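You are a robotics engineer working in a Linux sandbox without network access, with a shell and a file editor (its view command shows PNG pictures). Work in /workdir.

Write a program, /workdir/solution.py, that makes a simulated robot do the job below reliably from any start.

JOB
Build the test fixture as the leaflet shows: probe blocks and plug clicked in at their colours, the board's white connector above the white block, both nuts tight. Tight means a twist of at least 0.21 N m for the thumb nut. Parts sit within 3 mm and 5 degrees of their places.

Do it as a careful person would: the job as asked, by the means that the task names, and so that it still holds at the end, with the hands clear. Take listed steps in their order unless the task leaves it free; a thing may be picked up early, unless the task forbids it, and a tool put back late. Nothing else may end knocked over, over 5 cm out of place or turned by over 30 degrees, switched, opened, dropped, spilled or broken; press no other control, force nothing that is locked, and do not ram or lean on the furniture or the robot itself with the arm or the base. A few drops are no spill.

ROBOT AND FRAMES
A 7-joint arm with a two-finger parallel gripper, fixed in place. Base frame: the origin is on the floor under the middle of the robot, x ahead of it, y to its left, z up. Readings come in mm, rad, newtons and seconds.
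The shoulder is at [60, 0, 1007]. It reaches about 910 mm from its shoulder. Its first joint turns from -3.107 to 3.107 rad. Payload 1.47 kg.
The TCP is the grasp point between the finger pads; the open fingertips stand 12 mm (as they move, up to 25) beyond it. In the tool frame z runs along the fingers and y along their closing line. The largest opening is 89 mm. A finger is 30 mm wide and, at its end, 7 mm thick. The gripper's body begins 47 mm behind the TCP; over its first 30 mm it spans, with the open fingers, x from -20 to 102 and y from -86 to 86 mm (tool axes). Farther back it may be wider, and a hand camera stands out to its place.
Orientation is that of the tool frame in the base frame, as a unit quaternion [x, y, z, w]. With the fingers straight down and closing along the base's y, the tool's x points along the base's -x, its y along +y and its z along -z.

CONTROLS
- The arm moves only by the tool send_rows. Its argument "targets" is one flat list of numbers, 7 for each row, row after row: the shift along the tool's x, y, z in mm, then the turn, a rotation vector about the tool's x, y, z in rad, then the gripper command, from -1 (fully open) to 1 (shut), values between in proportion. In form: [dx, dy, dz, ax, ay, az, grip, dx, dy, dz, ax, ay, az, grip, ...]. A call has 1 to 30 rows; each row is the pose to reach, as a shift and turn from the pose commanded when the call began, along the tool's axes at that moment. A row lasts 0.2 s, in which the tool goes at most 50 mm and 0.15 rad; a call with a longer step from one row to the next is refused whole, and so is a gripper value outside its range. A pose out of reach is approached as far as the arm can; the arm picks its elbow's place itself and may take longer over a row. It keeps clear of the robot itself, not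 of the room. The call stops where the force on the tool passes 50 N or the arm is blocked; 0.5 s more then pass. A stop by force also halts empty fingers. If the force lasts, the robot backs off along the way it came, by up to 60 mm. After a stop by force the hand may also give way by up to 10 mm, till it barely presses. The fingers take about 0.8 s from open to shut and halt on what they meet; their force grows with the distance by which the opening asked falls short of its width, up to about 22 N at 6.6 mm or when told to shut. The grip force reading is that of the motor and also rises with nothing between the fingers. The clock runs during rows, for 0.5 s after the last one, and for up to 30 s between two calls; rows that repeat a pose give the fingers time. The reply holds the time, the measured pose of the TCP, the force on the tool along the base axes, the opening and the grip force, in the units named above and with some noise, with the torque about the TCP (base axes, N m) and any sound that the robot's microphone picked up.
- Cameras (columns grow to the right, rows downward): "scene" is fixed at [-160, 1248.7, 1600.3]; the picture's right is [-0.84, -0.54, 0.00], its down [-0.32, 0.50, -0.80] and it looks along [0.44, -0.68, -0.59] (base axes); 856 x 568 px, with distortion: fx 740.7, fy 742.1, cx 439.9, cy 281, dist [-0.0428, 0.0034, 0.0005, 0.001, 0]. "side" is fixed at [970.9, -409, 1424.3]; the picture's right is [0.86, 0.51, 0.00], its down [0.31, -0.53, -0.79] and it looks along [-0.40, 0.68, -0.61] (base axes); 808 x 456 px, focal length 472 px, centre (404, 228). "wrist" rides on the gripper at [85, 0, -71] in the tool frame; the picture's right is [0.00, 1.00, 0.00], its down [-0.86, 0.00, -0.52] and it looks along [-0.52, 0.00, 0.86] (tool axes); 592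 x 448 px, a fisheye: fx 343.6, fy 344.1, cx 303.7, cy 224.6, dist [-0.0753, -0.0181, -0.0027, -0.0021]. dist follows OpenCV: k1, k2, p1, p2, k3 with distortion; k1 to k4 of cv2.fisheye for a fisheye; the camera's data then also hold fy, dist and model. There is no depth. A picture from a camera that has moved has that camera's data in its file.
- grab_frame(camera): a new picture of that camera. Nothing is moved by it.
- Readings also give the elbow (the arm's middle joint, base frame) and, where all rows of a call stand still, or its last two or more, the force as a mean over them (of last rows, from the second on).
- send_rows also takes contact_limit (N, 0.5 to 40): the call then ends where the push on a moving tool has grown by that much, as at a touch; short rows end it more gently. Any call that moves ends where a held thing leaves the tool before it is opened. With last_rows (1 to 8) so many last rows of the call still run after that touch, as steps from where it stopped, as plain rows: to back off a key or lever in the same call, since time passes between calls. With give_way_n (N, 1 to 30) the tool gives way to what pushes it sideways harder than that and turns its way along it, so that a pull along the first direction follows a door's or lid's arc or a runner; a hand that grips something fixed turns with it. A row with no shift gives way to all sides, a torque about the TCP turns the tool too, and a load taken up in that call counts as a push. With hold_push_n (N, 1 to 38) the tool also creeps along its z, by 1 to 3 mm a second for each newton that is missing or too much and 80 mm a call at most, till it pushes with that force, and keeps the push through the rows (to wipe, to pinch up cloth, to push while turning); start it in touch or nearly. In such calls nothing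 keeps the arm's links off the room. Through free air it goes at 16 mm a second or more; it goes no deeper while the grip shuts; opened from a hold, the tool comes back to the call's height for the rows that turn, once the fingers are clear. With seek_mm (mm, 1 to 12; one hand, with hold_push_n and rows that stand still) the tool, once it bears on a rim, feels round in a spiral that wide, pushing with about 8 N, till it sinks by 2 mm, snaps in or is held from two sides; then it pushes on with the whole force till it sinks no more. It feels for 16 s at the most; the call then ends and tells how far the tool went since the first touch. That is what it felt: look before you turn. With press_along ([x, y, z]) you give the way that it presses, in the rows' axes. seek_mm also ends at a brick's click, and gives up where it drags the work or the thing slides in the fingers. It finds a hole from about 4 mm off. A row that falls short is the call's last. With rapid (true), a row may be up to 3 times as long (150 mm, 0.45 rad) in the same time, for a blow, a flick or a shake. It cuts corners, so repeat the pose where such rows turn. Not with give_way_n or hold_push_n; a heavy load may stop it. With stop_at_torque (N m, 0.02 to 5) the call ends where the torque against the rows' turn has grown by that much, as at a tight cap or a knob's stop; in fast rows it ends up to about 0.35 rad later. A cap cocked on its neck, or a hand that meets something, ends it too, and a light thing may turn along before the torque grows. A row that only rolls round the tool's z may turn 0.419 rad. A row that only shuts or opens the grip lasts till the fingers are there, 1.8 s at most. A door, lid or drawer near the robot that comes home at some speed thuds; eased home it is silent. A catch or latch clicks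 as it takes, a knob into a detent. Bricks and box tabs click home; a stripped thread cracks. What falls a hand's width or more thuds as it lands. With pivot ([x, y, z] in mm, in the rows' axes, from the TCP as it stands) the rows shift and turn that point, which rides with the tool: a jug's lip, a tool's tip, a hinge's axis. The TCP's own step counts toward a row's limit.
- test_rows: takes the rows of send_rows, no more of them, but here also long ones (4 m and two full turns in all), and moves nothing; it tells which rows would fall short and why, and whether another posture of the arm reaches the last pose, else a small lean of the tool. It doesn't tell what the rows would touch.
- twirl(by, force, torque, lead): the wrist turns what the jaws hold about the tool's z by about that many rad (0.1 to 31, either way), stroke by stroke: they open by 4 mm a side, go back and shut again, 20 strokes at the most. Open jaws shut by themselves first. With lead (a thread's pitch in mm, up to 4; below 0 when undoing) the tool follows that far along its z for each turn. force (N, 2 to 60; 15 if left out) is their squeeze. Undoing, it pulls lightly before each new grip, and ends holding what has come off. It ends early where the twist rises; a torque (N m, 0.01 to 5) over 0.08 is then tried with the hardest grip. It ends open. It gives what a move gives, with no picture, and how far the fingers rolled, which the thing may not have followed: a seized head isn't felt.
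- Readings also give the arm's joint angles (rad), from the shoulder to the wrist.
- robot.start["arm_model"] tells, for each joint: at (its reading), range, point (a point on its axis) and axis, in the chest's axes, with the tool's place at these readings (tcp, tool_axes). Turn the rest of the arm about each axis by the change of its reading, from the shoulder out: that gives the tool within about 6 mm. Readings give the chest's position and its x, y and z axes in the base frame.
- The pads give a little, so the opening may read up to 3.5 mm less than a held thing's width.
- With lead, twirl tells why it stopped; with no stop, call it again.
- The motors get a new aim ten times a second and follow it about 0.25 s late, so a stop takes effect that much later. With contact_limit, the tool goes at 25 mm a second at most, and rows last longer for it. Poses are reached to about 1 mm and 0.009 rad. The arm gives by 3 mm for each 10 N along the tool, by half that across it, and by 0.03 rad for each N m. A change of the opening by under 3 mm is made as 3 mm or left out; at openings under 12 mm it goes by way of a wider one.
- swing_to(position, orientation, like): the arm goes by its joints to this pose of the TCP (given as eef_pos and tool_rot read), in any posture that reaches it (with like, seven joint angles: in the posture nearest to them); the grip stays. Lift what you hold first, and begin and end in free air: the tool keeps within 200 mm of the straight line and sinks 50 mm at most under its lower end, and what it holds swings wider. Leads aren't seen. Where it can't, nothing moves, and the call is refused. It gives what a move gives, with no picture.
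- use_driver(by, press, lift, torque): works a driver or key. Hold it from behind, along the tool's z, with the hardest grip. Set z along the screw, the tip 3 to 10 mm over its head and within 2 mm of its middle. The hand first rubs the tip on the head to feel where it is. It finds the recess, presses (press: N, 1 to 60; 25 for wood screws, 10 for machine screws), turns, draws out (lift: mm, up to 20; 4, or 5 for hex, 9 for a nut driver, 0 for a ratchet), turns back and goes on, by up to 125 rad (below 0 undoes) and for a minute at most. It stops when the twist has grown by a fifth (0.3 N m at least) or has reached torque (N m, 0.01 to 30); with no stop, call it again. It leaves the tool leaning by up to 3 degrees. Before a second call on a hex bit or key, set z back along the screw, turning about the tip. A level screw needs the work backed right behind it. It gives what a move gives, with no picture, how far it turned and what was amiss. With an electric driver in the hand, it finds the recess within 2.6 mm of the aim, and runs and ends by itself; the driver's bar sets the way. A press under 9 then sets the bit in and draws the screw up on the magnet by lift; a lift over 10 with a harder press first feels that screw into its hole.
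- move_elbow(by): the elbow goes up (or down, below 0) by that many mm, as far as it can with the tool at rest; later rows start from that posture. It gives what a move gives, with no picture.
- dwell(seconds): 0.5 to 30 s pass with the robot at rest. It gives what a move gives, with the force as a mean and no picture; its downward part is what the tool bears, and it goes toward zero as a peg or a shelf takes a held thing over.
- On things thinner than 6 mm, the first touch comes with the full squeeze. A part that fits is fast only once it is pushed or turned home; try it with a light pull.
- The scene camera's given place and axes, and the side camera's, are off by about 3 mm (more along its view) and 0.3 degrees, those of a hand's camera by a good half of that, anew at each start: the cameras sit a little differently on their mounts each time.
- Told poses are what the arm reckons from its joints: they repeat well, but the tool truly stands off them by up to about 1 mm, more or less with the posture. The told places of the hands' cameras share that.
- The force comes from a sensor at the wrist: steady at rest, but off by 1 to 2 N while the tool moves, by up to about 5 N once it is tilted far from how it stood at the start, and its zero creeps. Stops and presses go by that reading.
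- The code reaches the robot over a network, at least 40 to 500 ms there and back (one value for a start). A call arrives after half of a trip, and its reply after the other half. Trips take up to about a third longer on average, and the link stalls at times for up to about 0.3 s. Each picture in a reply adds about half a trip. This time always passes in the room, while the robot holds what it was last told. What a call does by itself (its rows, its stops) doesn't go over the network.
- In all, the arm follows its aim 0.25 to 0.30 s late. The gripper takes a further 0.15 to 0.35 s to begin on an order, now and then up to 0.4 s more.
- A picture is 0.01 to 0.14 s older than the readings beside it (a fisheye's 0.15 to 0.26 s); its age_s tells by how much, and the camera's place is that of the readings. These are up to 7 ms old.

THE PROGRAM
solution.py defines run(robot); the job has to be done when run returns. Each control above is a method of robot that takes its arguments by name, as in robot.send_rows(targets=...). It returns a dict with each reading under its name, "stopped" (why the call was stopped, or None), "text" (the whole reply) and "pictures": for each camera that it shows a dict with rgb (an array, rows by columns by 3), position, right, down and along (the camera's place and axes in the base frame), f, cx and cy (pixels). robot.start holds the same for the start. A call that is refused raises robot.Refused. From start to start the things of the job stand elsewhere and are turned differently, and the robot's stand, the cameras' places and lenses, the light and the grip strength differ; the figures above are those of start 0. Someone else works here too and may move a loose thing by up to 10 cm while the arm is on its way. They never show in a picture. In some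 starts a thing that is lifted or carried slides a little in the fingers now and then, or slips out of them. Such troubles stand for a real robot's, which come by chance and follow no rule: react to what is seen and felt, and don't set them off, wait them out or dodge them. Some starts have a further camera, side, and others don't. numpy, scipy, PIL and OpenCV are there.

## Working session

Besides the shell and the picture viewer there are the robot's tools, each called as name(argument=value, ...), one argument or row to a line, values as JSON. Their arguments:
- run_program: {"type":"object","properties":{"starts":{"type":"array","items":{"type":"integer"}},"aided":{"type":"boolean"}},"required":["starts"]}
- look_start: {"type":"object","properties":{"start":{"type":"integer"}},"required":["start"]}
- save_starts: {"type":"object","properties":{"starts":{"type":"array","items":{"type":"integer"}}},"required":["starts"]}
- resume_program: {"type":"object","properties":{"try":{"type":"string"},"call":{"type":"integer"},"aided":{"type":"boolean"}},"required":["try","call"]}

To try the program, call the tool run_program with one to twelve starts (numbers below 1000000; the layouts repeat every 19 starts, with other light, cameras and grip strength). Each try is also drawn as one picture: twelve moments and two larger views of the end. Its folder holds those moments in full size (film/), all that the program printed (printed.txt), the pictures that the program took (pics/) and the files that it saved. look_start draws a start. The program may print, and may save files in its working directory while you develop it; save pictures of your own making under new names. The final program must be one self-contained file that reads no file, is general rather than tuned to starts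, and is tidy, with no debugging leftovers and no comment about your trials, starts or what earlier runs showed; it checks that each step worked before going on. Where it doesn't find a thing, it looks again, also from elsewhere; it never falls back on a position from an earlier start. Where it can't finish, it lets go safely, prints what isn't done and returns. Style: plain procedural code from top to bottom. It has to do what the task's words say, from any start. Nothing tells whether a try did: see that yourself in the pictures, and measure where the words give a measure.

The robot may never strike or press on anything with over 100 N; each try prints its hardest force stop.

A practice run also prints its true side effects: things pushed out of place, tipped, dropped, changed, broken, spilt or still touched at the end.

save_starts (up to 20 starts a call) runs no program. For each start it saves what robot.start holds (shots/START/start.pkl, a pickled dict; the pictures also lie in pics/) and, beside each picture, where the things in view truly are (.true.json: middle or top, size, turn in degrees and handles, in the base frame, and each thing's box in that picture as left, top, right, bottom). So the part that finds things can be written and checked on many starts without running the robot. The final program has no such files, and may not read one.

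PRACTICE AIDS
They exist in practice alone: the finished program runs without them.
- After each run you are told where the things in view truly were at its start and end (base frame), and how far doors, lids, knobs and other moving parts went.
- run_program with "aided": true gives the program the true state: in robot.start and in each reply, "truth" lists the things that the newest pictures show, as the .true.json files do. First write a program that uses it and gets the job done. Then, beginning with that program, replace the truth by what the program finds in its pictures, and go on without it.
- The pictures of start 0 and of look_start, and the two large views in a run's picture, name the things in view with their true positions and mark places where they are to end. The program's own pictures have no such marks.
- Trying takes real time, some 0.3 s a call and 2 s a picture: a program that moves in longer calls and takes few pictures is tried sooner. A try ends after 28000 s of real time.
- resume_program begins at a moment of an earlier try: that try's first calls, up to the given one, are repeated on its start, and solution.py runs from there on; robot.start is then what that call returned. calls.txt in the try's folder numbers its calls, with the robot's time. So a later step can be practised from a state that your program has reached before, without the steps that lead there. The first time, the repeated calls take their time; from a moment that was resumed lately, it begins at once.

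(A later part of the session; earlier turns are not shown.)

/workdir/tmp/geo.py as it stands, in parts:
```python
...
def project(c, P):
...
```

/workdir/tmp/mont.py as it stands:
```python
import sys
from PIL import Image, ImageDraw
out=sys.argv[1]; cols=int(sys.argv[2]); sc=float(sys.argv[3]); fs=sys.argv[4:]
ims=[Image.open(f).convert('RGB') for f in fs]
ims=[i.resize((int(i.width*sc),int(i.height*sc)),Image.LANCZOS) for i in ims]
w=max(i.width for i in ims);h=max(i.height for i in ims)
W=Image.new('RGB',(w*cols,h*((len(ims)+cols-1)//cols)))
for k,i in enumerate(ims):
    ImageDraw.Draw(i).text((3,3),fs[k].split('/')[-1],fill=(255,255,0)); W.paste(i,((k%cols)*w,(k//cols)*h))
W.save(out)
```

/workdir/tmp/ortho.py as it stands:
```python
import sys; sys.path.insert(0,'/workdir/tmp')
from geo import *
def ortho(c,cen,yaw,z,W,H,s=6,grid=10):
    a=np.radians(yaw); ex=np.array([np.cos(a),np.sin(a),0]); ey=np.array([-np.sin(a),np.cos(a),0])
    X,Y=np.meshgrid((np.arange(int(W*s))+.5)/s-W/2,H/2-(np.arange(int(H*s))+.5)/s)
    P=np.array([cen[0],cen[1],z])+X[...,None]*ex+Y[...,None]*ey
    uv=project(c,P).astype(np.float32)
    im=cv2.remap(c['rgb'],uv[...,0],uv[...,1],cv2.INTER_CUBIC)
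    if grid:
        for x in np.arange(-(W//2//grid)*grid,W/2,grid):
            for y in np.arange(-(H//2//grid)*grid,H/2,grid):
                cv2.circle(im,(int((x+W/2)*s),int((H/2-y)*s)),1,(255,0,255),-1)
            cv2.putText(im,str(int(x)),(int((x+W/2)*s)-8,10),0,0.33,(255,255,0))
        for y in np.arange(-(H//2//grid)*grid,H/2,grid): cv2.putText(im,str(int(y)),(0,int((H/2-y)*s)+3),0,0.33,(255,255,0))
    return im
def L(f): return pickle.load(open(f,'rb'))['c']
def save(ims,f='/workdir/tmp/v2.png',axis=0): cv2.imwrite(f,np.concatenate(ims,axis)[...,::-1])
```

```bash
cd /workdir; python3 -c "
import sys,glob; sys.path.insert(0,'tmp')
from dev import *
np.set_printoptions(suppress=True,linewidth=200)
for s in (0,5):
  for k in range(14):
    try: d=pickle.load(open(f'runs/007_start{s}/cal{k}.pkl','rb'))
    except: continue
    w=d['c']; st=d['r']; R=Rot.from_quat(st['tool_rot'])
    C=np.array([w['right'],w['down'],w['along']]).T
    M=np.array([[0,1,0],[-0.8557,0,-0.5175],[-0.5175,0,0.8557]]).T
    R2=Rot.from_matrix(C@M.T)
    v=w['position']-st['eef_pos']
    print(k,R2.inv().apply(v).round(2),(v-R2.apply([85,0,-70])).round(2),(R.inv()*R2).as_rotvec().round(4),st['joint angles'])
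"
```

```text
0 [ 84.82   0.93 -70.18] [-0.76  0.56  0.18] [ 0.0007 -0.     -0.0003] [0.618, 0.628, -0.028, 1.354, 0.021, 1.159, 2.602]
1 [ 84.38   0.37 -70.26] [-0.66  0.3   0.26] [0.0004 0.0008 0.0009] [0.599, 0.632, 0.003, 1.351, -0.003, 1.162, 1.576]
2 [ 84.53  -0.45 -70.15] [-0.5   0.41  0.15] [ 0.0004  0.0019 -0.0007] [0.586, 0.63, 0.019, 1.351, -0.014, 1.161, 0.529]
3 [ 85.18  -0.83 -70.1 ] [-0.67  0.52  0.1 ] [0.0014 0.0017 0.0001] [0.565, 0.63, 0.049, 1.354, -0.035, 1.157, -0.504]
4 [ 85.82  -0.52 -70.17] [-0.89  0.39  0.17] [-0.001   0.0018 -0.0007] [0.578, 0.628, 0.03, 1.354, -0.017, 1.155, -1.562]
5 [ 85.91   0.28 -70.24] [-0.93  0.21  0.24] [-0.0013 -0.0005 -0.0008] [0.569, 0.63, 0.042, 1.353, -0.028, 1.157, -2.604]
6 [ 86.08   0.27 -69.97] [-1.01  0.46 -0.03] [-0.0014  0.0001  0.0015] [0.592, 0.606, 0.01, 1.22, -0.003, 1.319, -2.356]
7 [ 85.25  -0.96 -69.97] [-0.9   0.42 -0.03] [-0.0009  0.0014 -0.0009] [0.593, 0.602, 0.01, 1.227, -0.003, 1.312, -0.785]
8 [ 84.16  -0.29 -69.79] [-0.78  0.44 -0.21] [-0.0001  0.0014 -0.0017] [0.606, 0.6, -0.009, 1.229, 0.005, 1.311, 0.778]
9 [ 84.83   1.07 -70.07] [-1.02  0.37  0.06] [ 0.001  -0.0009 -0.0009] [0.609, 0.6, -0.012, 1.229, 0.003, 1.311, 2.354]
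10 [ 84.53  -0.82 -70.38] [-0.95  0.34  0.12] [ 0.0013  0.0014 -0.001 ] [0.564, 0.311, 0.037, 1.951, -0.021, 0.391, 0.016]
11 [ 84.3    0.43 -70.32] [-0.79  0.38 -0.04] [-0.0005 -0.0011 -0.0001] [0.784, 0.67, -0.03, 1.251, -0.475, 1.332, 1.868]
12 [ 84.9   -0.76 -69.96] [-0.52  0.57 -0.01] [-0.0008 -0.0002  0.0017] [0.583, 1.07, 0.068, 0.478, -0.056, 1.85, 0.017]
13 [ 85.72  -0.5  -69.73] [-0.84  0.35  0.1 ] [-0.0009  0.0018 -0.0007] [0.428, 0.672, 0.009, 1.25, 0.487, 1.337, -1.876]
0 [ 84.61   0.73 -70.05] [0.16 0.81 0.05] [0.0017 0.0012 0.0014] [-0.408, 0.042, 0.188, 2.196, -0.009, 0.908, 2.628]
1 [ 84.02   0.01 -69.94] [ 0.21  0.96 -0.07] [-0.0005  0.0028  0.0019] [-0.414, 0.042, 0.194, 2.194, -0.01, 0.909, 1.578]
2 [ 84.5   -0.85 -69.95] [ 0.21  0.96 -0.06] [-0.0008  0.0011  0.0013] [-0.419, 0.042, 0.201, 2.194, -0.014, 0.908, 0.539]
3 [ 85.38  -0.69 -70.12] [0.16 0.77 0.12] [-0.0009 -0.0008  0.0013] [-0.426, 0.04, 0.208, 2.197, -0.014, 0.902, -0.511]
4 [ 86.24  -0.08 -70.01] [0.19 1.23 0.01] [-0.0006 -0.0016  0.0011] [-0.433, 0.038, 0.213, 2.201, -0.01, 0.899, -1.566]
5 [ 85.64   0.75 -70.22] [0.03 0.99 0.21] [ 0.0011 -0.0006  0.002 ] [-0.438, 0.04, 0.22, 2.197, -0.012, 0.904, -2.611]
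6 [ 85.63   0.43 -70.05] [0.02 0.76 0.05] [ 0.002  -0.0004  0.0018] [-0.435, -0.033, 0.211, 2.098, 0.01, 1.077, -2.367]
7 [ 85.55  -0.7  -69.96] [ 0.09  0.88 -0.04] [-0.0008 -0.0019  0.0014] [-0.433, -0.031, 0.209, 2.098, 0.007, 1.077, -0.794]
8 [ 84.67  -0.83 -69.91] [ 0.52  0.72 -0.09] [-0.0004  0.0016  0.0014] [-0.433, -0.031, 0.209, 2.098, 0.009, 1.077, 0.778]
9 [ 84.68   0.58 -69.61] [-0.04  0.66 -0.39] [0.0005 0.0013 0.0017] [-0.435, -0.035, 0.211, 2.101, 0.009, 1.072, 2.349]
10 [ 84.61  -0.79 -69.91] [-0.12  0.83 -0.27] [-0.0044  0.0021  0.0003] [-0.204, -0.243, -0.016, 2.613, -0.024, 0.283, 0.023]
11 [ 84.05  -0.19 -70.42] [ 0.41  0.97 -0.08] [-0.0017  0.002   0.0016] [-0.106, 0.068, 0.103, 2.108, -0.538, 1.138, 2.059]
12 [ 85.04  -1.24 -69.98] [ 0.3   1.2  -0.04] [-0.0027 -0.0002  0.0028] [-0.236, 0.199, 0.017, 1.871, -0.005, 1.333, 0.005]
13 [ 85.43   0.23 -69.85] [0.33 0.38 0.07] [ 0.0005 -0.0019  0.0015] [-0.48, 0.07, 0.045, 2.107, 0.527, 1.134, -2.049]
```

```bash
cd /workdir; python3 -c "
import sys; sys.path.insert(0,'tmp')
from ortho import *
d='runs/004_start0/'
save([ortho(L(d+'carrier.pkl'),[754,79],-45,760,260,70,5),ortho(L(d+'board.pkl'),[800,178],-45,754,260,70,5),ortho(L(d+'clear.pkl'),[436,699],-136,774,260,70,5),ortho(L(d+'strip.pkl'),[325,540],-45,746,260,70,5)])
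"
```

```text
(no output)
```

View /workdir/tmp/v2.png

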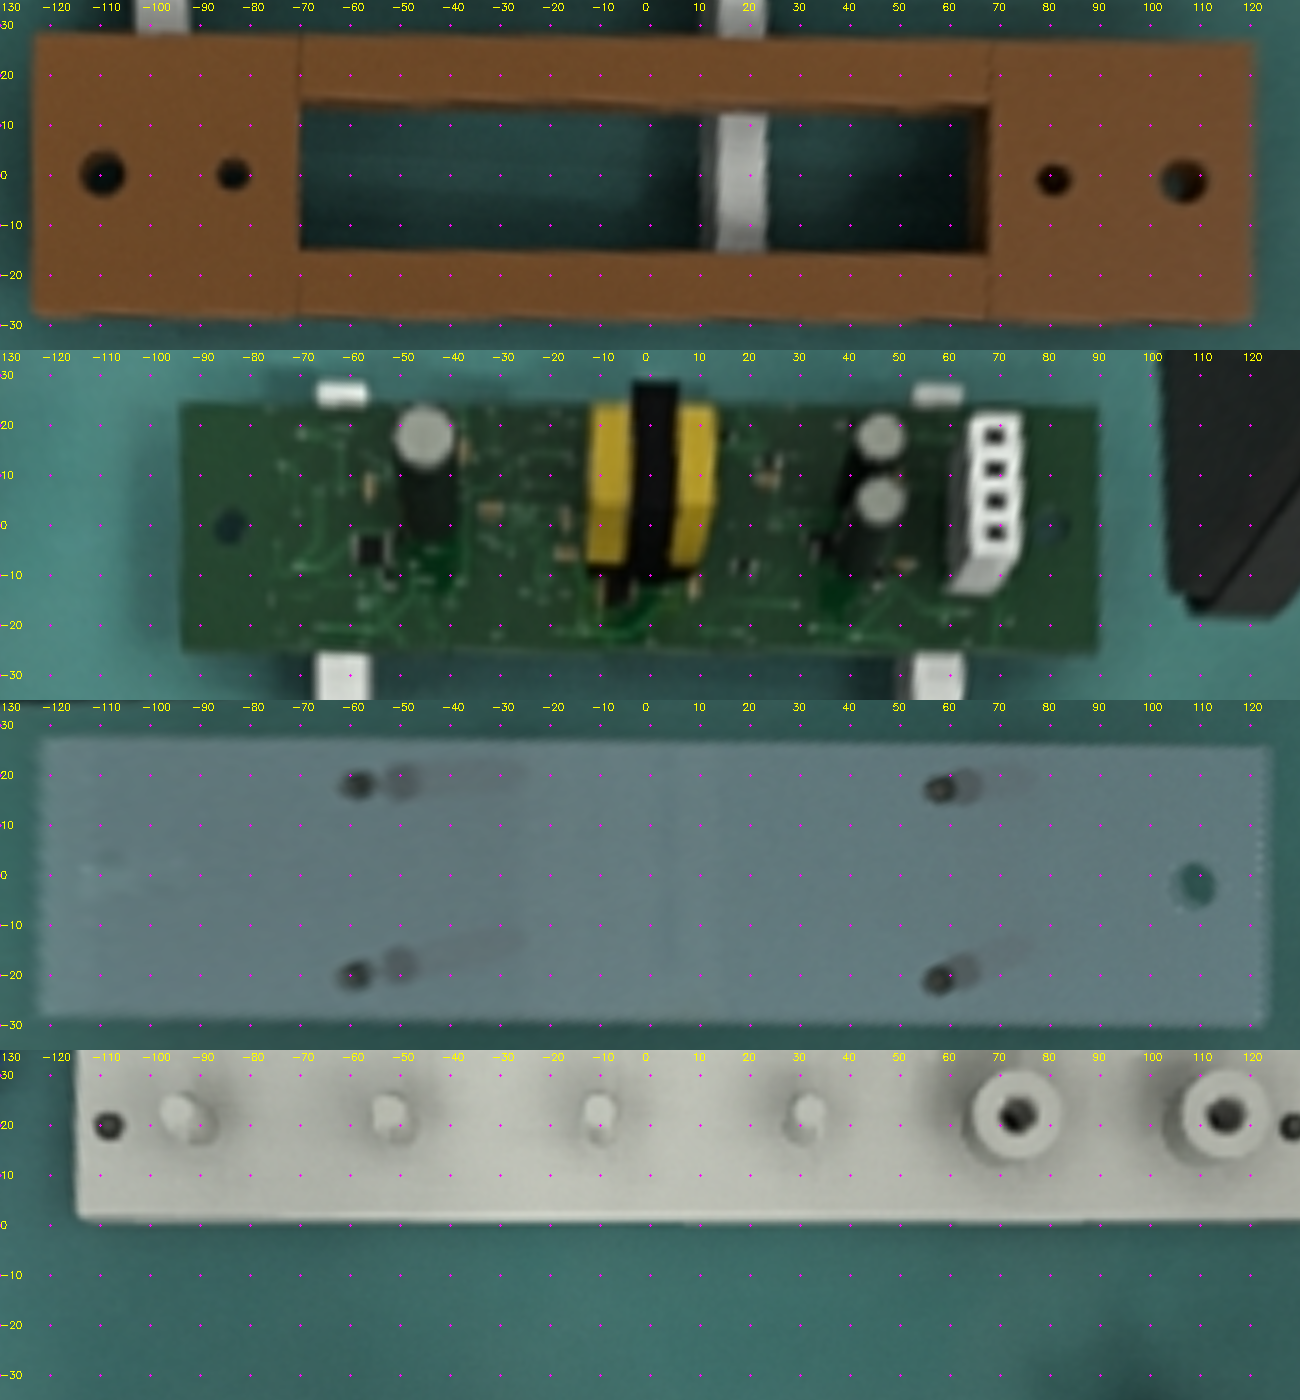

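```bash
cd /workdir; cat > tmp/cal0.py <<'E'
import sys,glob; sys.path.insert(0,'/workdir/tmp')
from dev import *
from scipy.optimize import least_squares
np.set_printoptions(suppress=True,linewidth=200,precision=3)
def rect(cx,cy,z,hx,hy,n=6):
    P=[];T=[]
    for s in np.linspace(-0.7,0.7,n):
        for g in(-1,1):
            P+=[[cx+s*hx,cy+g*hy,z],[cx+g*hx,cy+s*hy,z]];T+=[[1,0,0],[0,1,0]]
    return np.array(P),np.array(T,float)
def model(m):
    L=[rect(k*m['pitch'],m['ty'],0,m['thx'],m['thy']) for k in(-1.5,-.5,.5,1.5)]+[rect(m['ox'],m['oy'],0,m['ohx'],m['ohy'])]
    L+=[rect(0,m['by'],m['bz'],m['bhx'],m['bhy'],12)]
    L+=[rect(k*m['pitch'],m['sy'],m['sz'],m['shx'],m['shy'],3) for k in(-1.5,-.5,.5,1.5)]+[rect(m['px'],m['py'],m['pz'],m['phx'],m['phy'],4)]
    return np.vstack([l[0] for l in L]),np.vstack([l[1] for l in L]),np.concatenate([[i]*len(l[0]) for i,l in enumerate(L)])
def fix(c,d):
    C=np.array([c['right'],c['down'],c['along']]).T; C2=C@Rot.from_rotvec(d[3:]).as_matrix(); c=dict(c)
    c['position']=c['position']+C@d[:3]; c['right'],c['down'],c['along']=C2.T; return c
def match(im,uv,n,k):
    s=np.arange(-k-1,k+1.01,0.5); xy=(uv[:,None]+n[:,None]*s[:,None]).astype(np.float32)
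    pr=cv2.remap(im,xy[...,0],xy[...,1],cv2.INTER_CUBIC)
    g=np.linalg.norm(pr[:,2:]-pr[:,:-2],axis=2); s=s[1:-1]
    i=np.argmax(g[:,1:-1],1)+1; r=np.arange(len(g)); a,b,c=g[r,i-1],g[r,i],g[r,i+1]
    return s[i]+0.5*np.clip(0.5*(a-c)/(a-2*b+c-1e-9),-1,1),b
m0=dict(pitch=35,ty=-27.5,thx=11,thy=4,ox=-59.5,oy=-46.5,ohx=4,ohy=8.5,by=0,bz=0,bhx=125,bhy=61,sy=0,sz=9,shx=15.5,shy=20.5,px=-90,py=-46,pz=11,phx=22.5,phy=10.5)
free=['pitch','ty','thx','thy','ox','oy','ohx','ohy','by','bz','bhx','bhy','sz','shx','shy','px','py','pz','phx','phy']
if __name__=='__main__':
  for s in (0,5,11):
    D=[pickle.load(open(f,'rb')) for f in sorted(glob.glob(f'runs/007_start{s}/cal*.pkl'))]
    b=[t for t in D[0]['truth'] if t['name']=='fixture base'][0]
    ims=[cv2.GaussianBlur(d['c']['rgb'].astype(np.float32),(0,0),0.6) for d in D]
    x=np.r_[b['centre'][:2],769,np.radians(b['yaw']),np.zeros(6),[m0[k] for k in free]]; x0=x.copy()
    def proj(x,d,eps=0):
        m=dict(m0,**dict(zip(free,x[10:]))); P,T,G=model(m); R=Rot.from_rotvec([0,0,x[3]])
        return project(fix(d['c'],x[4:10]),R.apply(P+eps*T)+x[:3]),G
    for it,k in enumerate([6,5,4,3,2,2,2]):
        M=[]
        for d,im in zip(D,ims):
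            uv,G=proj(x,d); t=proj(x,d,0.1)[0]-uv; t/=np.linalg.norm(t,axis=1)[:,None]; n=t[:,::-1]*[1,-1]
            o,g=match(im,uv,n,k); w=(g>5)*(uv[:,1]>5)*(uv[:,1]<270)*(abs(uv[:,0]-300)<270)*np.where(G<5,1,0.3 if it>2 else 0.0)
            M.append((uv+n*o[:,None],n,w))
        def res(x):
            return np.r_[np.concatenate([((proj(x,d)[0]-q)*n).sum(1)*w for d,(q,n,w) in zip(D,M)]),(x[10:]-x0[10:])*(5 if it<2 else 0.05)]
        r=least_squares(res,x,loss='cauchy',f_scale=0.4,max_nfev=8,x_scale='jac'); x=r.x
    print(s,b['centre'],b['yaw'],x[:3],np.degrees(x[3]).round(2),'cam',x[4:7],x[7:10]*1000,np.median(abs(r.fun[r.fun!=0])).round(3)); print({k:round(float(v),2) for k,v in zip(free,x[10:])})
    pickle.dump(x,open(f'tmp/cal{s}.pkl','wb'))
    for d,(q,n,w) in zip(D,M):
        uv,G=proj(x,d); e=((uv-q)*n).sum(1); ok=(w==1)&(abs(e)<1.5)
        print(np.linalg.lstsq(n[ok],e[ok],rcond=None)[0].round(1),end=' ')
    print()
E
python3 tmp/cal0.py
```

```text
0 [585.0, 359.0, 805.0] -3.0 [584.526 360.331 771.549] -3.55 cam [-0.247 -1.125  0.607] [-2.147 -2.336 -0.244] 0.152
{'pitch': 34.08, 'ty': -27.6, 'thx': 11.15, 'thy': 4.12, 'ox': -58.12, 'oy': -46.67, 'ohx': 4.17, 'ohy': 8.2, 'by': -0.94, 'bz': -0.93, 'bhx': 124.24, 'bhy': 61.17, 'sz': 8.68, 'shx': 14.95, 'shy': 19.19, 'px': -88.0, 'py': -46.64, 'pz': 8.97, 'phx': 22.02, 'phy': 10.0}
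[-0.  -0.2] [-0.1  0. ] [0. 0.] [0. 0.] [0.1 0.1] [ 0.  -0.1] [-0.1  0.4] [-0.2 -0.1] [ 0.3 -0.2] [0.3 0.2] [-0.1 -0. ] [0.1 0.1] [ 0.2 -0. ] [-0.3 -0.1] 
5 [506.0, -100.0, 805.0] -90.0 [506.483 -99.663 772.618] -90.14 cam [0.403 1.428 0.148] [-1.461  3.04  -0.405] 0.158
{'pitch': 33.83, 'ty': -27.48, 'thx': 11.06, 'thy': 4.08, 'ox': -57.72, 'oy': -46.42, 'ohx': 4.1, 'ohy': 8.11, 'by': -0.78, 'bz': -1.67, 'bhx': 123.79, 'bhy': 61.26, 'sz': 8.6, 'shx': 14.82, 'shy': 19.09, 'px': -87.7, 'py': -46.38, 'pz': 9.03, 'phx': 21.67, 'phy': 9.74}
[-0.1  0. ] [ 0.1 -0.1] [0. 0.] [ 0.2 -0. ] [ 0.1 -0.4] [-0.  -0.1] [0.2 0.1] [-0.2 -0.3] [-0.1  0.5] [-0. -0.] [ 0.1 -0.1] [-0.2  0. ] [0.1 0.1] [-0.1  0.4] 
11 [498.0, 190.0, 805.0] 36.0 [498.949 190.976 771.697] 35.66 cam [-2.443 -0.213  1.189] [-1.515  3.047  2.139] 0.165
{'pitch': 33.89, 'ty': -27.02, 'thx': 11.1, 'thy': 4.15, 'ox': -57.82, 'oy': -46.0, 'ohx': 4.2, 'ohy': 8.14, 'by': -0.32, 'bz': -1.94, 'bhx': 124.19, 'bhy': 61.45, 'sz': 8.94, 'shx': 15.04, 'shy': 18.58, 'px': -87.74, 'py': -45.95, 'pz': 8.97, 'phx': 21.62, 'phy': 9.61}
[0.2 0.2] [ 0. -0.] [0.2 0.4] [-0.2 -0.2] [-0.1 -0.1] [0. 0.] [-0.2 -0.1] [0.4 0.1] [-0.3 -0.2] [0.1 0.1] [-0.2  0.1] [0.3 0.2] [-0.1  0.2] [ 0.1 -0.2] 
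```

```bash
cd /workdir; df -h . | tail -1; mkdir -p src; cat > src/a_head.py <<'E'
"""Builds the test fixture of the leaflet, part by part, guided by the wrist camera.

Lengths are mm, angles rad. A pose is a 4 x 4 matrix in the robot's base frame, unless it is
named as one in the tool's or the fixture's frame.
"""
from types import SimpleNamespace

import cv2
import numpy as np
from scipy.spatial.transform import Rotation

S = SimpleNamespace()  # what is known of the robot and the room; filled by run()


class Trouble(Exception):
    """A step did not go as it should."""


# ---------------------------------------------------------------- poses

def pose(place=(0, 0, 0), turn=(0, 0, 0)):
    out = np.eye(4)
    out[:3, :3] = cv2.Rodrigues(np.array(turn, float))[0]
    out[:3, 3] = place
    return out


def inverse(a):
    out = np.eye(4)
    out[:3, :3] = a[:3, :3].T
    out[:3, 3] = -a[:3, :3].T @ a[:3, 3]
    return out


def carry(a, points):
    return np.asarray(points, float) @ a[:3, :3].T + a[:3, 3]


def turn_of(a):
    return Rotation.from_matrix(a[:3, :3]).as_rotvec()


def nudged(a, shift=(0, 0, 0), turn=(0, 0, 0)):
    """The pose a, shifted and turned about its own origin along the outer axes."""
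    out = pose(turn=turn) @ a
    out[:3, 3] = a[:3, 3] + shift
    return out


def gap(a, b):
    """The shift and turn that lead from a to b, as nudged takes them."""
    return b[:3, 3] - a[:3, 3], turn_of(b @ inverse(a))


def raised(a, by):
    return nudged(a, (0, 0, by))


def yaw_of(a):
    return np.arctan2(a[1, 0], a[0, 0])


def wrapped(angle):
    return (angle + np.pi) % (2 * np.pi) - np.pi


def norm(v):
    return np.linalg.norm(v, axis=-1)


def hand_down(place, yaw, lean=0.0):
    """A tool pose with the fingers down and the camera's side toward yaw.

    A positive lean swings the fingertips away from the camera's side, which lowers the camera."""
    return pose(place, (0, 0, yaw)) @ pose(turn=(np.pi, 0, 0)) @ pose(turn=(0, -lean, 0))

E
cat > src/c_arm.py <<'E'

# ---------------------------------------------------------------- the arm

def chain(joints):
    """The tool's pose and the Jacobian (shifts in units of 300 mm) at these joint angles."""
    arm = S.arm
    moved = np.eye(4)
    points, axes = [], []
    for point, axis, angle in zip(arm.points, arm.axes, joints - arm.at):
        points.append(carry(moved, point))
        axes.append(moved[:3, :3] @ axis)
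        link = pose(turn=axis * angle)
        link[:3, 3] = point - link[:3, :3] @ point
        moved = moved @ link
    tool = moved @ arm.tool
    return tool, np.vstack([np.cross(axes, tool[:3, 3] - points).T / 300, np.transpose(axes)])


def bearing(place):
    return np.arctan2(place[1] - S.shoulder[1], place[0] - S.shoulder[0])


def distance_out(place):
    return norm(place[:2] - S.shoulder[:2])


def around(angle, out, height):
    return np.r_[S.shoulder[:2] + out * np.array([np.cos(angle), np.sin(angle)]), height]


def posture(goal):
    """Joint angles with the elbow up that reach goal well within their ranges, or None."""
    low, high = S.arm.range[:, 0] + JOINT_MARGIN, S.arm.range[:, 1] - JOINT_MARGIN
    low[3] = ELBOW_STRAIGHT
    heading = bearing(goal[:3, 3])
    roll = wrapped(heading - np.arctan2(goal[1, 1], goal[0, 1]) - np.pi / 2)
    joints = np.clip([heading, 0.5, 0, 1.6, 0, 1.0, roll], low, high)
    free = np.array([1, 1, 0, 1, 1, 1, 1.0])
    for _ in range(40):
        tool, jacobian = chain(joints)
        shift, turn = gap(tool, goal)
        error = np.r_[shift / 300, turn]
        if norm(error) < 5e-4:
            return joints
        jacobian = jacobian * free
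        step = jacobian.T @ np.linalg.solve(jacobian @ jacobian.T + 1e-4 * np.eye(6), error)
        joints = joints + step * min(1, 0.4 / np.abs(step).max())
        if norm(error) < 0.1 and abs(joints[6]) > high[6]:
            free[2], free[6] = 1, 0  # the last joint is at its end: swing the elbow instead
        joints[:6] = np.clip(joints[:6], low[:6], high[:6])
        if not free[6]:
            joints[6] = np.clip(joints[6], low[6], high[6])
    return None


def note(reply):
    """Keeps a reply's readings."""
    S.tool = pose(reply["eef_pos"], Rotation.from_quat(reply["tool_rot"]).as_rotvec())
    S.force = np.array(reply.get("mean force", reply["force"]), float)
    S.width = reply["width"]
    S.joints = np.array(reply["joint angles"], float)
    S.reply = reply
    return reply


def send(aims, **options):
    """Runs one row for each pose. Returns why the call stopped, or None."""
    back = inverse(S.aim)
    targets = [float(v) for aim in aims
               for v in (*(back @ aim)[:3, 3], *turn_of(back @ aim), S.grip)]
    stopped = note(S.robot.send_rows(targets=targets, **options))["stopped"]
    begin, way = S.aim, aims[-1][:3, 3] - S.aim[:3, 3]
    S.aim = aims[-1]
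    if stopped or "hold_push_n" in options:
        along = way / norm(way) if norm(way) > 0.5 else np.array([0, 0, 1.0])
        S.aim = nudged(begin, along * (along @ (S.tool[:3, 3] - begin[:3, 3])))
    shift, turn = gap(S.aim, S.tool)
    if norm(shift) > 10 or norm(turn) > 0.05:
        S.aim = S.tool
        stopped = stopped or "fell short"
    return stopped


def move(goal, step=40.0, **options):
    """Goes straight to goal. Returns why it stopped early, or None."""
    begin = S.aim
    shift, turn = gap(begin, goal)
    count = int(max(1, np.ceil(norm(shift) / step), np.ceil(norm(turn) / 0.13)))
    aims = [nudged(begin, shift * k / count, turn * k / count) for k in range(1, count + 1)]
    for first in range(0, count, 30):
        stopped = send(aims[first:first + 30], **options)
        if stopped:
            return stopped
    return None


def set_opening(width):
    S.grip = float(np.clip(1 - 2 * width / FULL_OPENING, -1, 1))
    send([S.aim])


def swing(goal):
    """Goes to goal by the joints, in legs that do not sag."""
    joints = posture(goal)
    if joints is None:
        raise Trouble("a pose is out of reach")
    middle = chain((S.joints + joints) / 2)[0]
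    floor = min(S.tool[2, 3], goal[2, 3])
    straight = (S.tool[:3, 3] + goal[:3, 3]) / 2
    if middle[2, 3] < floor - 8 or norm(middle[:3, 3] - straight) > 120:
        swing_leg(raised(middle, max(0, floor - middle[2, 3])), (S.joints + joints) / 2)
    swing_leg(goal, joints)


def swing_leg(goal, joints):
    try:
        reply = S.robot.swing_to(position=goal[:3, 3].tolist(), like=joints.tolist(),
                                 orientation=Rotation.from_matrix(goal[:3, :3]).as_quat().tolist())
    except S.robot.Refused as refusal:
        raise Trouble(f"a swing was refused: {refusal}")
    note(reply)
    S.aim = S.tool if reply["stopped"] else goal
    if reply["stopped"]:
        raise Trouble(f"a swing stopped: {reply['stopped']}")


def wake(robot):
    start, model = robot.start, robot.start["arm_model"]
    chest = np.array(start["chest position"], float)
    tool = pose(chest + model["tcp"], Rotation.from_matrix(np.transpose(model["tool_axes"])).as_rotvec())
    axes = np.array(model["axis"], float)
    S.arm = SimpleNamespace(at=np.array(model["at"]), range=np.array(model["range"]), tool=tool,
                            points=chest + model["point"], axes=axes / norm(axes)[:, None])
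    S.robot, S.shoulder = robot, S.arm.points[0]
    note(start)
    S.aim, S.grip = S.tool, 1 - 2 * S.width / FULL_OPENING

E
cat > src/b_const.py <<'E'

FULL_OPENING = 89.0
JOINT_MARGIN = np.array([0.1, 0.1, 0.1, 0.03, 0.1, 0.1, 0.15])
ELBOW_STRAIGHT = 0.55
E
cat > tmp/harness.py <<'E'
import sys, pickle, time, numpy as np, glob
np.set_printoptions(suppress=True,linewidth=200,precision=2)
def source(skip=()):
    return ''.join(open(f).read() for f in sorted(glob.glob('/workdir/src/*.py')) if not any(k in f for k in skip))
class Spy:
    def __init__(s,robot):
        s._r=robot; s.start=robot.start; s.Refused=robot.Refused; s.last=robot.start; s.meta=[]; s.tag=''; s.truth=robot.start.get('truth'); s.n=0
    def __getattr__(s,name):
        f=getattr(s._r,name)
        def call(**kw):
            r=f(**kw); s.n+=1
            if r.get('truth'): s.truth=r['truth']
            if name=='grab_frame':
                s.meta.append(dict(tag=s.tag,cam=kw['camera'],call=s.n,truth=r.get('truth'),r={k:v for k,v in s.last.items() if k in('eef_pos','tool_rot','width','joint angles','time_s')}))
                pickle.dump(s.meta,open('meta.pkl','wb'))
            elif 'eef_pos' in r: s.last=r
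            return r
        return call
def load(d):
    import json,cv2
    meta=pickle.load(open(d+'/meta.pkl','rb')); out=[]
    fs=[f for f in sorted(glob.glob(d+'/pics/*.png'),key=lambda f:int(f.split('/')[-1].split('_')[0])) if not f.split('/')[-1].startswith('000')]
    fs=fs[len(fs)-len(meta):] if len(fs)>len(meta) else fs
    for m,f in zip(meta,fs):
        c=json.load(open(f[:-3]+'json'))
        for k in('position','right','down','along','dist'):
            if k in c: c[k]=np.array(c[k],float)
        c['rgb']=cv2.imread(f)[...,::-1].copy(); out.append(dict(m,c=c,file=f))
    return out
E
cat > solution.py <<'E'
import sys; sys.path.insert(0,'/workdir/tmp')
from harness import *
exec(source())
def run(robot):
    robot=Spy(robot); wake(robot); T={}
    def snap(tag):
        robot.tag=tag; robot.grab_frame(camera='wrist')
    base=[t for t in robot.truth if t['name']=='fixture base'][0]; h=bearing(base['centre'])
    things=list(robot.truth)
    for k,a in enumerate(np.radians([-66,-44,-22,0,22,44,66])):
        swing(hand_down(around(h+a,440,1050),h+a,0.1)); snap('survey')
    things=list(robot.truth) if len(robot.truth)>len(things) else things
    n=0
    for t in things:
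        if t['name']=='fixture base': continue
        n+=1
        if t['size'][0]<100 and t['tilt']==0 and t['foot_top_z'][0]==740 and (n+int(h*100))%3: continue
        c=np.array(t['centre']); b=bearing(c); r=distance_out(c)
        for k,(dr,ds,z,dy) in enumerate([(-85,0,930,0),(0,0,910,1.2)]):
            g=hand_down(around(b,np.clip(r+dr,300,660),z),b+dy)
            try: swing(g); snap('look '+t['name'])
            except Trouble as e: print(t['name'],e)
E
```

```text
/dev/vda        252G  1.7G   80G   2% /
```

run_program(
  starts=[3,5,8,10],
  aided=true,
)

```text
start 3: the program ran to its end; ended at 71 s after 47 calls; force stops 0; side effects: none; picture: runs/008_start3/film.png
truly, at the start (base frame, mm): fixture base middle [473.0, -259.0, 805.0], turned 97.0 degrees; brown carrier plate middle [436.0, -538.0, 756.0], turned -93.0 degrees; sample board middle [590.0, -550.0, 760.0], turned -106.0 degrees; clear pressure plate middle [613.0, 47.0, 757.0], turned 82.0 degrees; short brass spacer middle [445.0, 216.0, 751.0], turned 31.0 degrees; long black spacer middle [281.0, -248.0, 760.0], turned -6.0 degrees; locating pin middle [344.0, -366.0, 752.0], turned 130.0 degrees; short brass spacer middle [599.0, -161.0, 751.0], turned -34.0 degrees; long black spacer middle [492.0, 54.0, 766.0], turned 169.0 degrees; locating pin middle [511.0, 232.0, 752.0], turned -158.0 degrees; red probe block middle [415.0, -75.0, 759.0], turned -27.0 degrees; yellow probe block middle [345.0, -210.0, 759.0], turned 71.0 degrees; blue probe block middle [343.0, 129.0, 759.0], turned 116.0 degrees; white probe block middle [349.0, -47.0, 759.0], turned 11.0 degrees; orange coding plug middle [307.0, -478.0, 753.0], turned 130.0 degrees; thumb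 nut middle [363.0, -589.0, 748.0], turned -89.0 degrees
truly, at the end (base frame, mm): fixture base middle [473.0, -259.0, 805.0], turned 97.0 degrees; brown carrier plate middle [436.0, -538.0, 756.0], turned -93.0 degrees; sample board middle [590.0, -550.0, 760.0], turned -106.0 degrees; clear pressure plate middle [613.0, 47.0, 757.0], turned 82.0 degrees; short brass spacer middle [445.0, 216.0, 751.0], turned 31.0 degrees; long black spacer middle [281.0, -248.0, 760.0], turned -6.0 degrees; locating pin middle [344.0, -366.0, 752.0], turned 130.0 degrees; short brass spacer middle [599.0, -161.0, 751.0], turned -34.0 degrees; long black spacer middle [492.0, 54.0, 766.0], turned 169.0 degrees; locating pin middle [511.0, 232.0, 752.0], turned -158.0 degrees; red probe block middle [415.0, -75.0, 759.0], turned -27.0 degrees; yellow probe block middle [345.0, -210.0, 759.0], turned 71.0 degrees; blue probe block middle [343.0, 129.0, 759.0], turned 116.0 degrees; white probe block middle [349.0, -47.0, 759.0], turned 11.0 degrees; orange coding plug middle [307.0, -478.0, 753.0], turned 130.0 degrees; thumb nut middle [363.0, -589.0, 748.0], turned -89.0 degrees

start 5: the program ran to its end; ended at 49 s after 43 calls; force stops 0; side effects: none; picture: runs/008_start5/film.png
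truly, at the start (base frame, mm): fixture base middle [506.0, -100.0, 805.0], turned -90.0 degrees; brown carrier plate middle [451.0, -390.0, 756.0], turned -90.0 degrees; sample board middle [541.0, -390.0, 764.0], turned -90.0 degrees; clear pressure plate middle [712.0, 236.0, 757.0], turned 0.0 degrees; short brass spacer middle [519.0, 178.0, 748.0], turned -84.0 degrees; long black spacer middle [288.0, -48.0, 760.0], turned -64.0 degrees; locating pin middle [339.0, 235.0, 752.0], turned 73.0 degrees; short brass spacer middle [314.0, -109.0, 751.0], turned -11.0 degrees; long black spacer middle [377.0, -114.0, 760.0], turned 107.0 degrees; locating pin middle [604.0, -145.0, 752.0], turned -123.0 degrees; red probe block middle [541.0, 250.0, 759.0], turned 21.0 degrees; yellow probe block middle [421.0, 100.0, 759.0], turned 163.0 degrees; blue probe block middle [403.0, 303.0, 759.0], turned 95.0 degrees; white probe block middle [294.0, 173.0, 759.0], turned -46.0 degrees; orange coding plug middle [297.0, -316.0, 753.0], turned -36.0 degrees; thumb nut middle [324.0, -230.0, 748.0], turned -2.0 degrees
truly, at the end (base frame, mm): fixture base middle [506.0, -100.0, 805.0], turned -90.0 degrees; brown carrier plate middle [451.0, -390.0, 756.0], turned -90.0 degrees; sample board middle [541.0, -390.0, 764.0], turned -90.0 degrees; clear pressure plate middle [712.0, 236.0, 757.0], turned 0.0 degrees; short brass spacer middle [519.0, 178.0, 748.0], turned -84.0 degrees; long black spacer middle [288.0, -48.0, 760.0], turned -64.0 degrees; locating pin middle [339.0, 235.0, 752.0], turned 73.0 degrees; short brass spacer middle [314.0, -109.0, 751.0], turned -11.0 degrees; long black spacer middle [377.0, -114.0, 760.0], turned 107.0 degrees; locating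 pin middle [604.0, -145.0, 752.0], turned -123.0 degrees; red probe block middle [541.0, 250.0, 759.0], turned 21.0 degrees; yellow probe block middle [421.0, 100.0, 759.0], turned 163.0 degrees; blue probe block middle [403.0, 303.0, 759.0], turned 95.0 degrees; white probe block middle [294.0, 173.0, 759.0], turned -46.0 degrees; orange coding plug middle [297.0, -316.0, 753.0], turned -36.0 degrees; thumb nut middle [324.0, -230.0, 748.0], turned -2.0 degrees

start 8: the program ran to its end; ended at 51 s after 43 calls; force stops 0; side effects: none; picture: runs/008_start8/film.png
truly, at the start (base frame, mm): fixture base middle [456.0, -135.0, 805.0], turned 124.0 degrees; brown carrier plate middle [406.0, -440.0, 752.0], turned -93.0 degrees; sample board middle [541.0, -440.0, 764.0], turned -90.0 degrees; clear pressure plate middle [590.0, 174.0, 757.0], turned -111.0 degrees; short brass spacer middle [323.0, 198.0, 751.0], turned -12.0 degrees; long black spacer middle [434.0, 250.0, 748.0], turned 85.0 degrees; locating pin middle [292.0, 22.0, 752.0], turned -22.0 degrees; short brass spacer middle [292.0, -49.0, 751.0], turned -172.0 degrees; long black spacer middle [605.0, -249.0, 760.0], turned 57.0 degrees; locating pin middle [424.0, 108.0, 752.0], turned 91.0 degrees; red probe block middle [384.0, 137.0, 759.0], turned -99.0 degrees; yellow probe block middle [401.0, 52.0, 759.0], turned 20.0 degrees; blue probe block middle [314.0, 291.0, 759.0], turned 143.0 degrees; white probe block middle [316.0, 136.0, 759.0], turned -20.0 degrees; orange coding plug middle [288.0, -271.0, 753.0], turned -6.0 degrees; thumb nut middle [300.0, -385.0, 748.0], turned 76.0 degrees
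truly, at the end (base frame, mm): fixture base middle [456.0, -135.0, 805.0], turned 124.0 degrees; brown carrier plate middle [406.0, -440.0, 752.0], turned -93.0 degrees; sample board middle [541.0, -440.0, 764.0], turned -90.0 degrees; clear pressure plate middle [590.0, 174.0, 757.0], turned -111.0 degrees; short brass spacer middle [323.0, 198.0, 751.0], turned -12.0 degrees; long black spacer middle [434.0, 250.0, 748.0], turned 85.0 degrees; locating pin middle [292.0, 22.0, 752.0], turned -22.0 degrees; short brass spacer middle [292.0, -49.0, 751.0], turned -172.0 degrees; long black spacer middle [605.0, -249.0, 760.0], turned 57.0 degrees; locating pin middle [424.0, 108.0, 752.0], turned 91.0 degrees; red probe block middle [384.0, 137.0, 759.0], turned -99.0 degrees; yellow probe block middle [401.0, 52.0, 759.0], turned 20.0 degrees; blue probe block middle [314.0, 291.0, 759.0], turned 143.0 degrees; white probe block middle [316.0, 136.0, 759.0], turned -20.0 degrees; orange coding plug middle [288.0, -271.0, 753.0], turned -6.0 degrees; thumb nut middle [300.0, -385.0, 748.0], turned 76.0 degrees

start 10: the program ran to its end; ended at 62 s after 48 calls; force stops 0; side effects: none; picture: runs/008_start10/film.png
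truly, at the start (base frame, mm): fixture base middle [478.0, -228.0, 805.0], turned 145.0 degrees; brown carrier plate middle [435.0, -507.0, 756.0], turned -86.0 degrees; sample board middle [541.0, -490.0, 764.0], turned -90.0 degrees; clear pressure plate middle [597.0, 107.0, 757.0], turned 82.0 degrees; short brass spacer middle [469.0, 256.0, 751.0], turned 45.0 degrees; long black spacer middle [408.0, 53.0, 760.0], turned -146.0 degrees; locating pin middle [471.0, -24.0, 758.0], turned 180.0 degrees; short brass spacer middle [350.0, 66.0, 751.0], turned -2.0 degrees; long black spacer middle [644.0, -122.0, 760.0], turned 157.0 degrees; locating pin middle [407.0, 280.0, 752.0], turned -66.0 degrees; red probe block middle [394.0, 116.0, 759.0], turned -5.0 degrees; yellow probe block middle [342.0, -48.0, 759.0], turned 122.0 degrees; blue probe block middle [514.0, 267.0, 759.0], turned -14.0 degrees; white probe block middle [298.0, 29.0, 759.0], turned -152.0 degrees; orange coding plug middle [309.0, -465.0, 753.0], turned 18.0 degrees; thumb nut middle [356.0, -525.0, 748.0], turned -57.0 degrees
truly, at the end (base frame, mm): fixture base middle [478.0, -228.0, 805.0], turned 145.0 degrees; brown carrier plate middle [435.0, -507.0, 756.0], turned -86.0 degrees; sample board middle [541.0, -490.0, 764.0], turned -90.0 degrees; clear pressure plate middle [597.0, 107.0, 757.0], turned 82.0 degrees; short brass spacer middle [469.0, 256.0, 751.0], turned 45.0 degrees; long black spacer middle [408.0, 53.0, 760.0], turned -146.0 degrees; locating pin middle [471.0, -24.0, 758.0], turned 180.0 degrees; short brass spacer middle [350.0, 66.0, 751.0], turned -2.0 degrees; long black spacer middle [644.0, -122.0, 760.0], turned 157.0 degrees; locating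 pin middle [407.0, 280.0, 752.0], turned -66.0 degrees; red probe block middle [394.0, 116.0, 759.0], turned -5.0 degrees; yellow probe block middle [342.0, -48.0, 759.0], turned 122.0 degrees; blue probe block middle [514.0, 267.0, 759.0], turned -14.0 degrees; white probe block middle [298.0, 29.0, 759.0], turned -152.0 degrees; orange coding plug middle [309.0, -465.0, 753.0], turned 18.0 degrees; thumb nut middle [356.0, -525.0, 748.0], turned -57.0 degrees
```

```bash
cd /workdir; ls runs; d=$(ls -d runs/*_start8 | tail -1); python3 tmp/mont.py tmp/v.png 3 1.1 $(ls $d/pics/*wrist.png | sed -n 2,10p)
```

```text
002_start0
003_start0
004_start0
006_start0
007_start0
007_start11
007_start5
008_start10
008_start3
008_start5
008_start8
```

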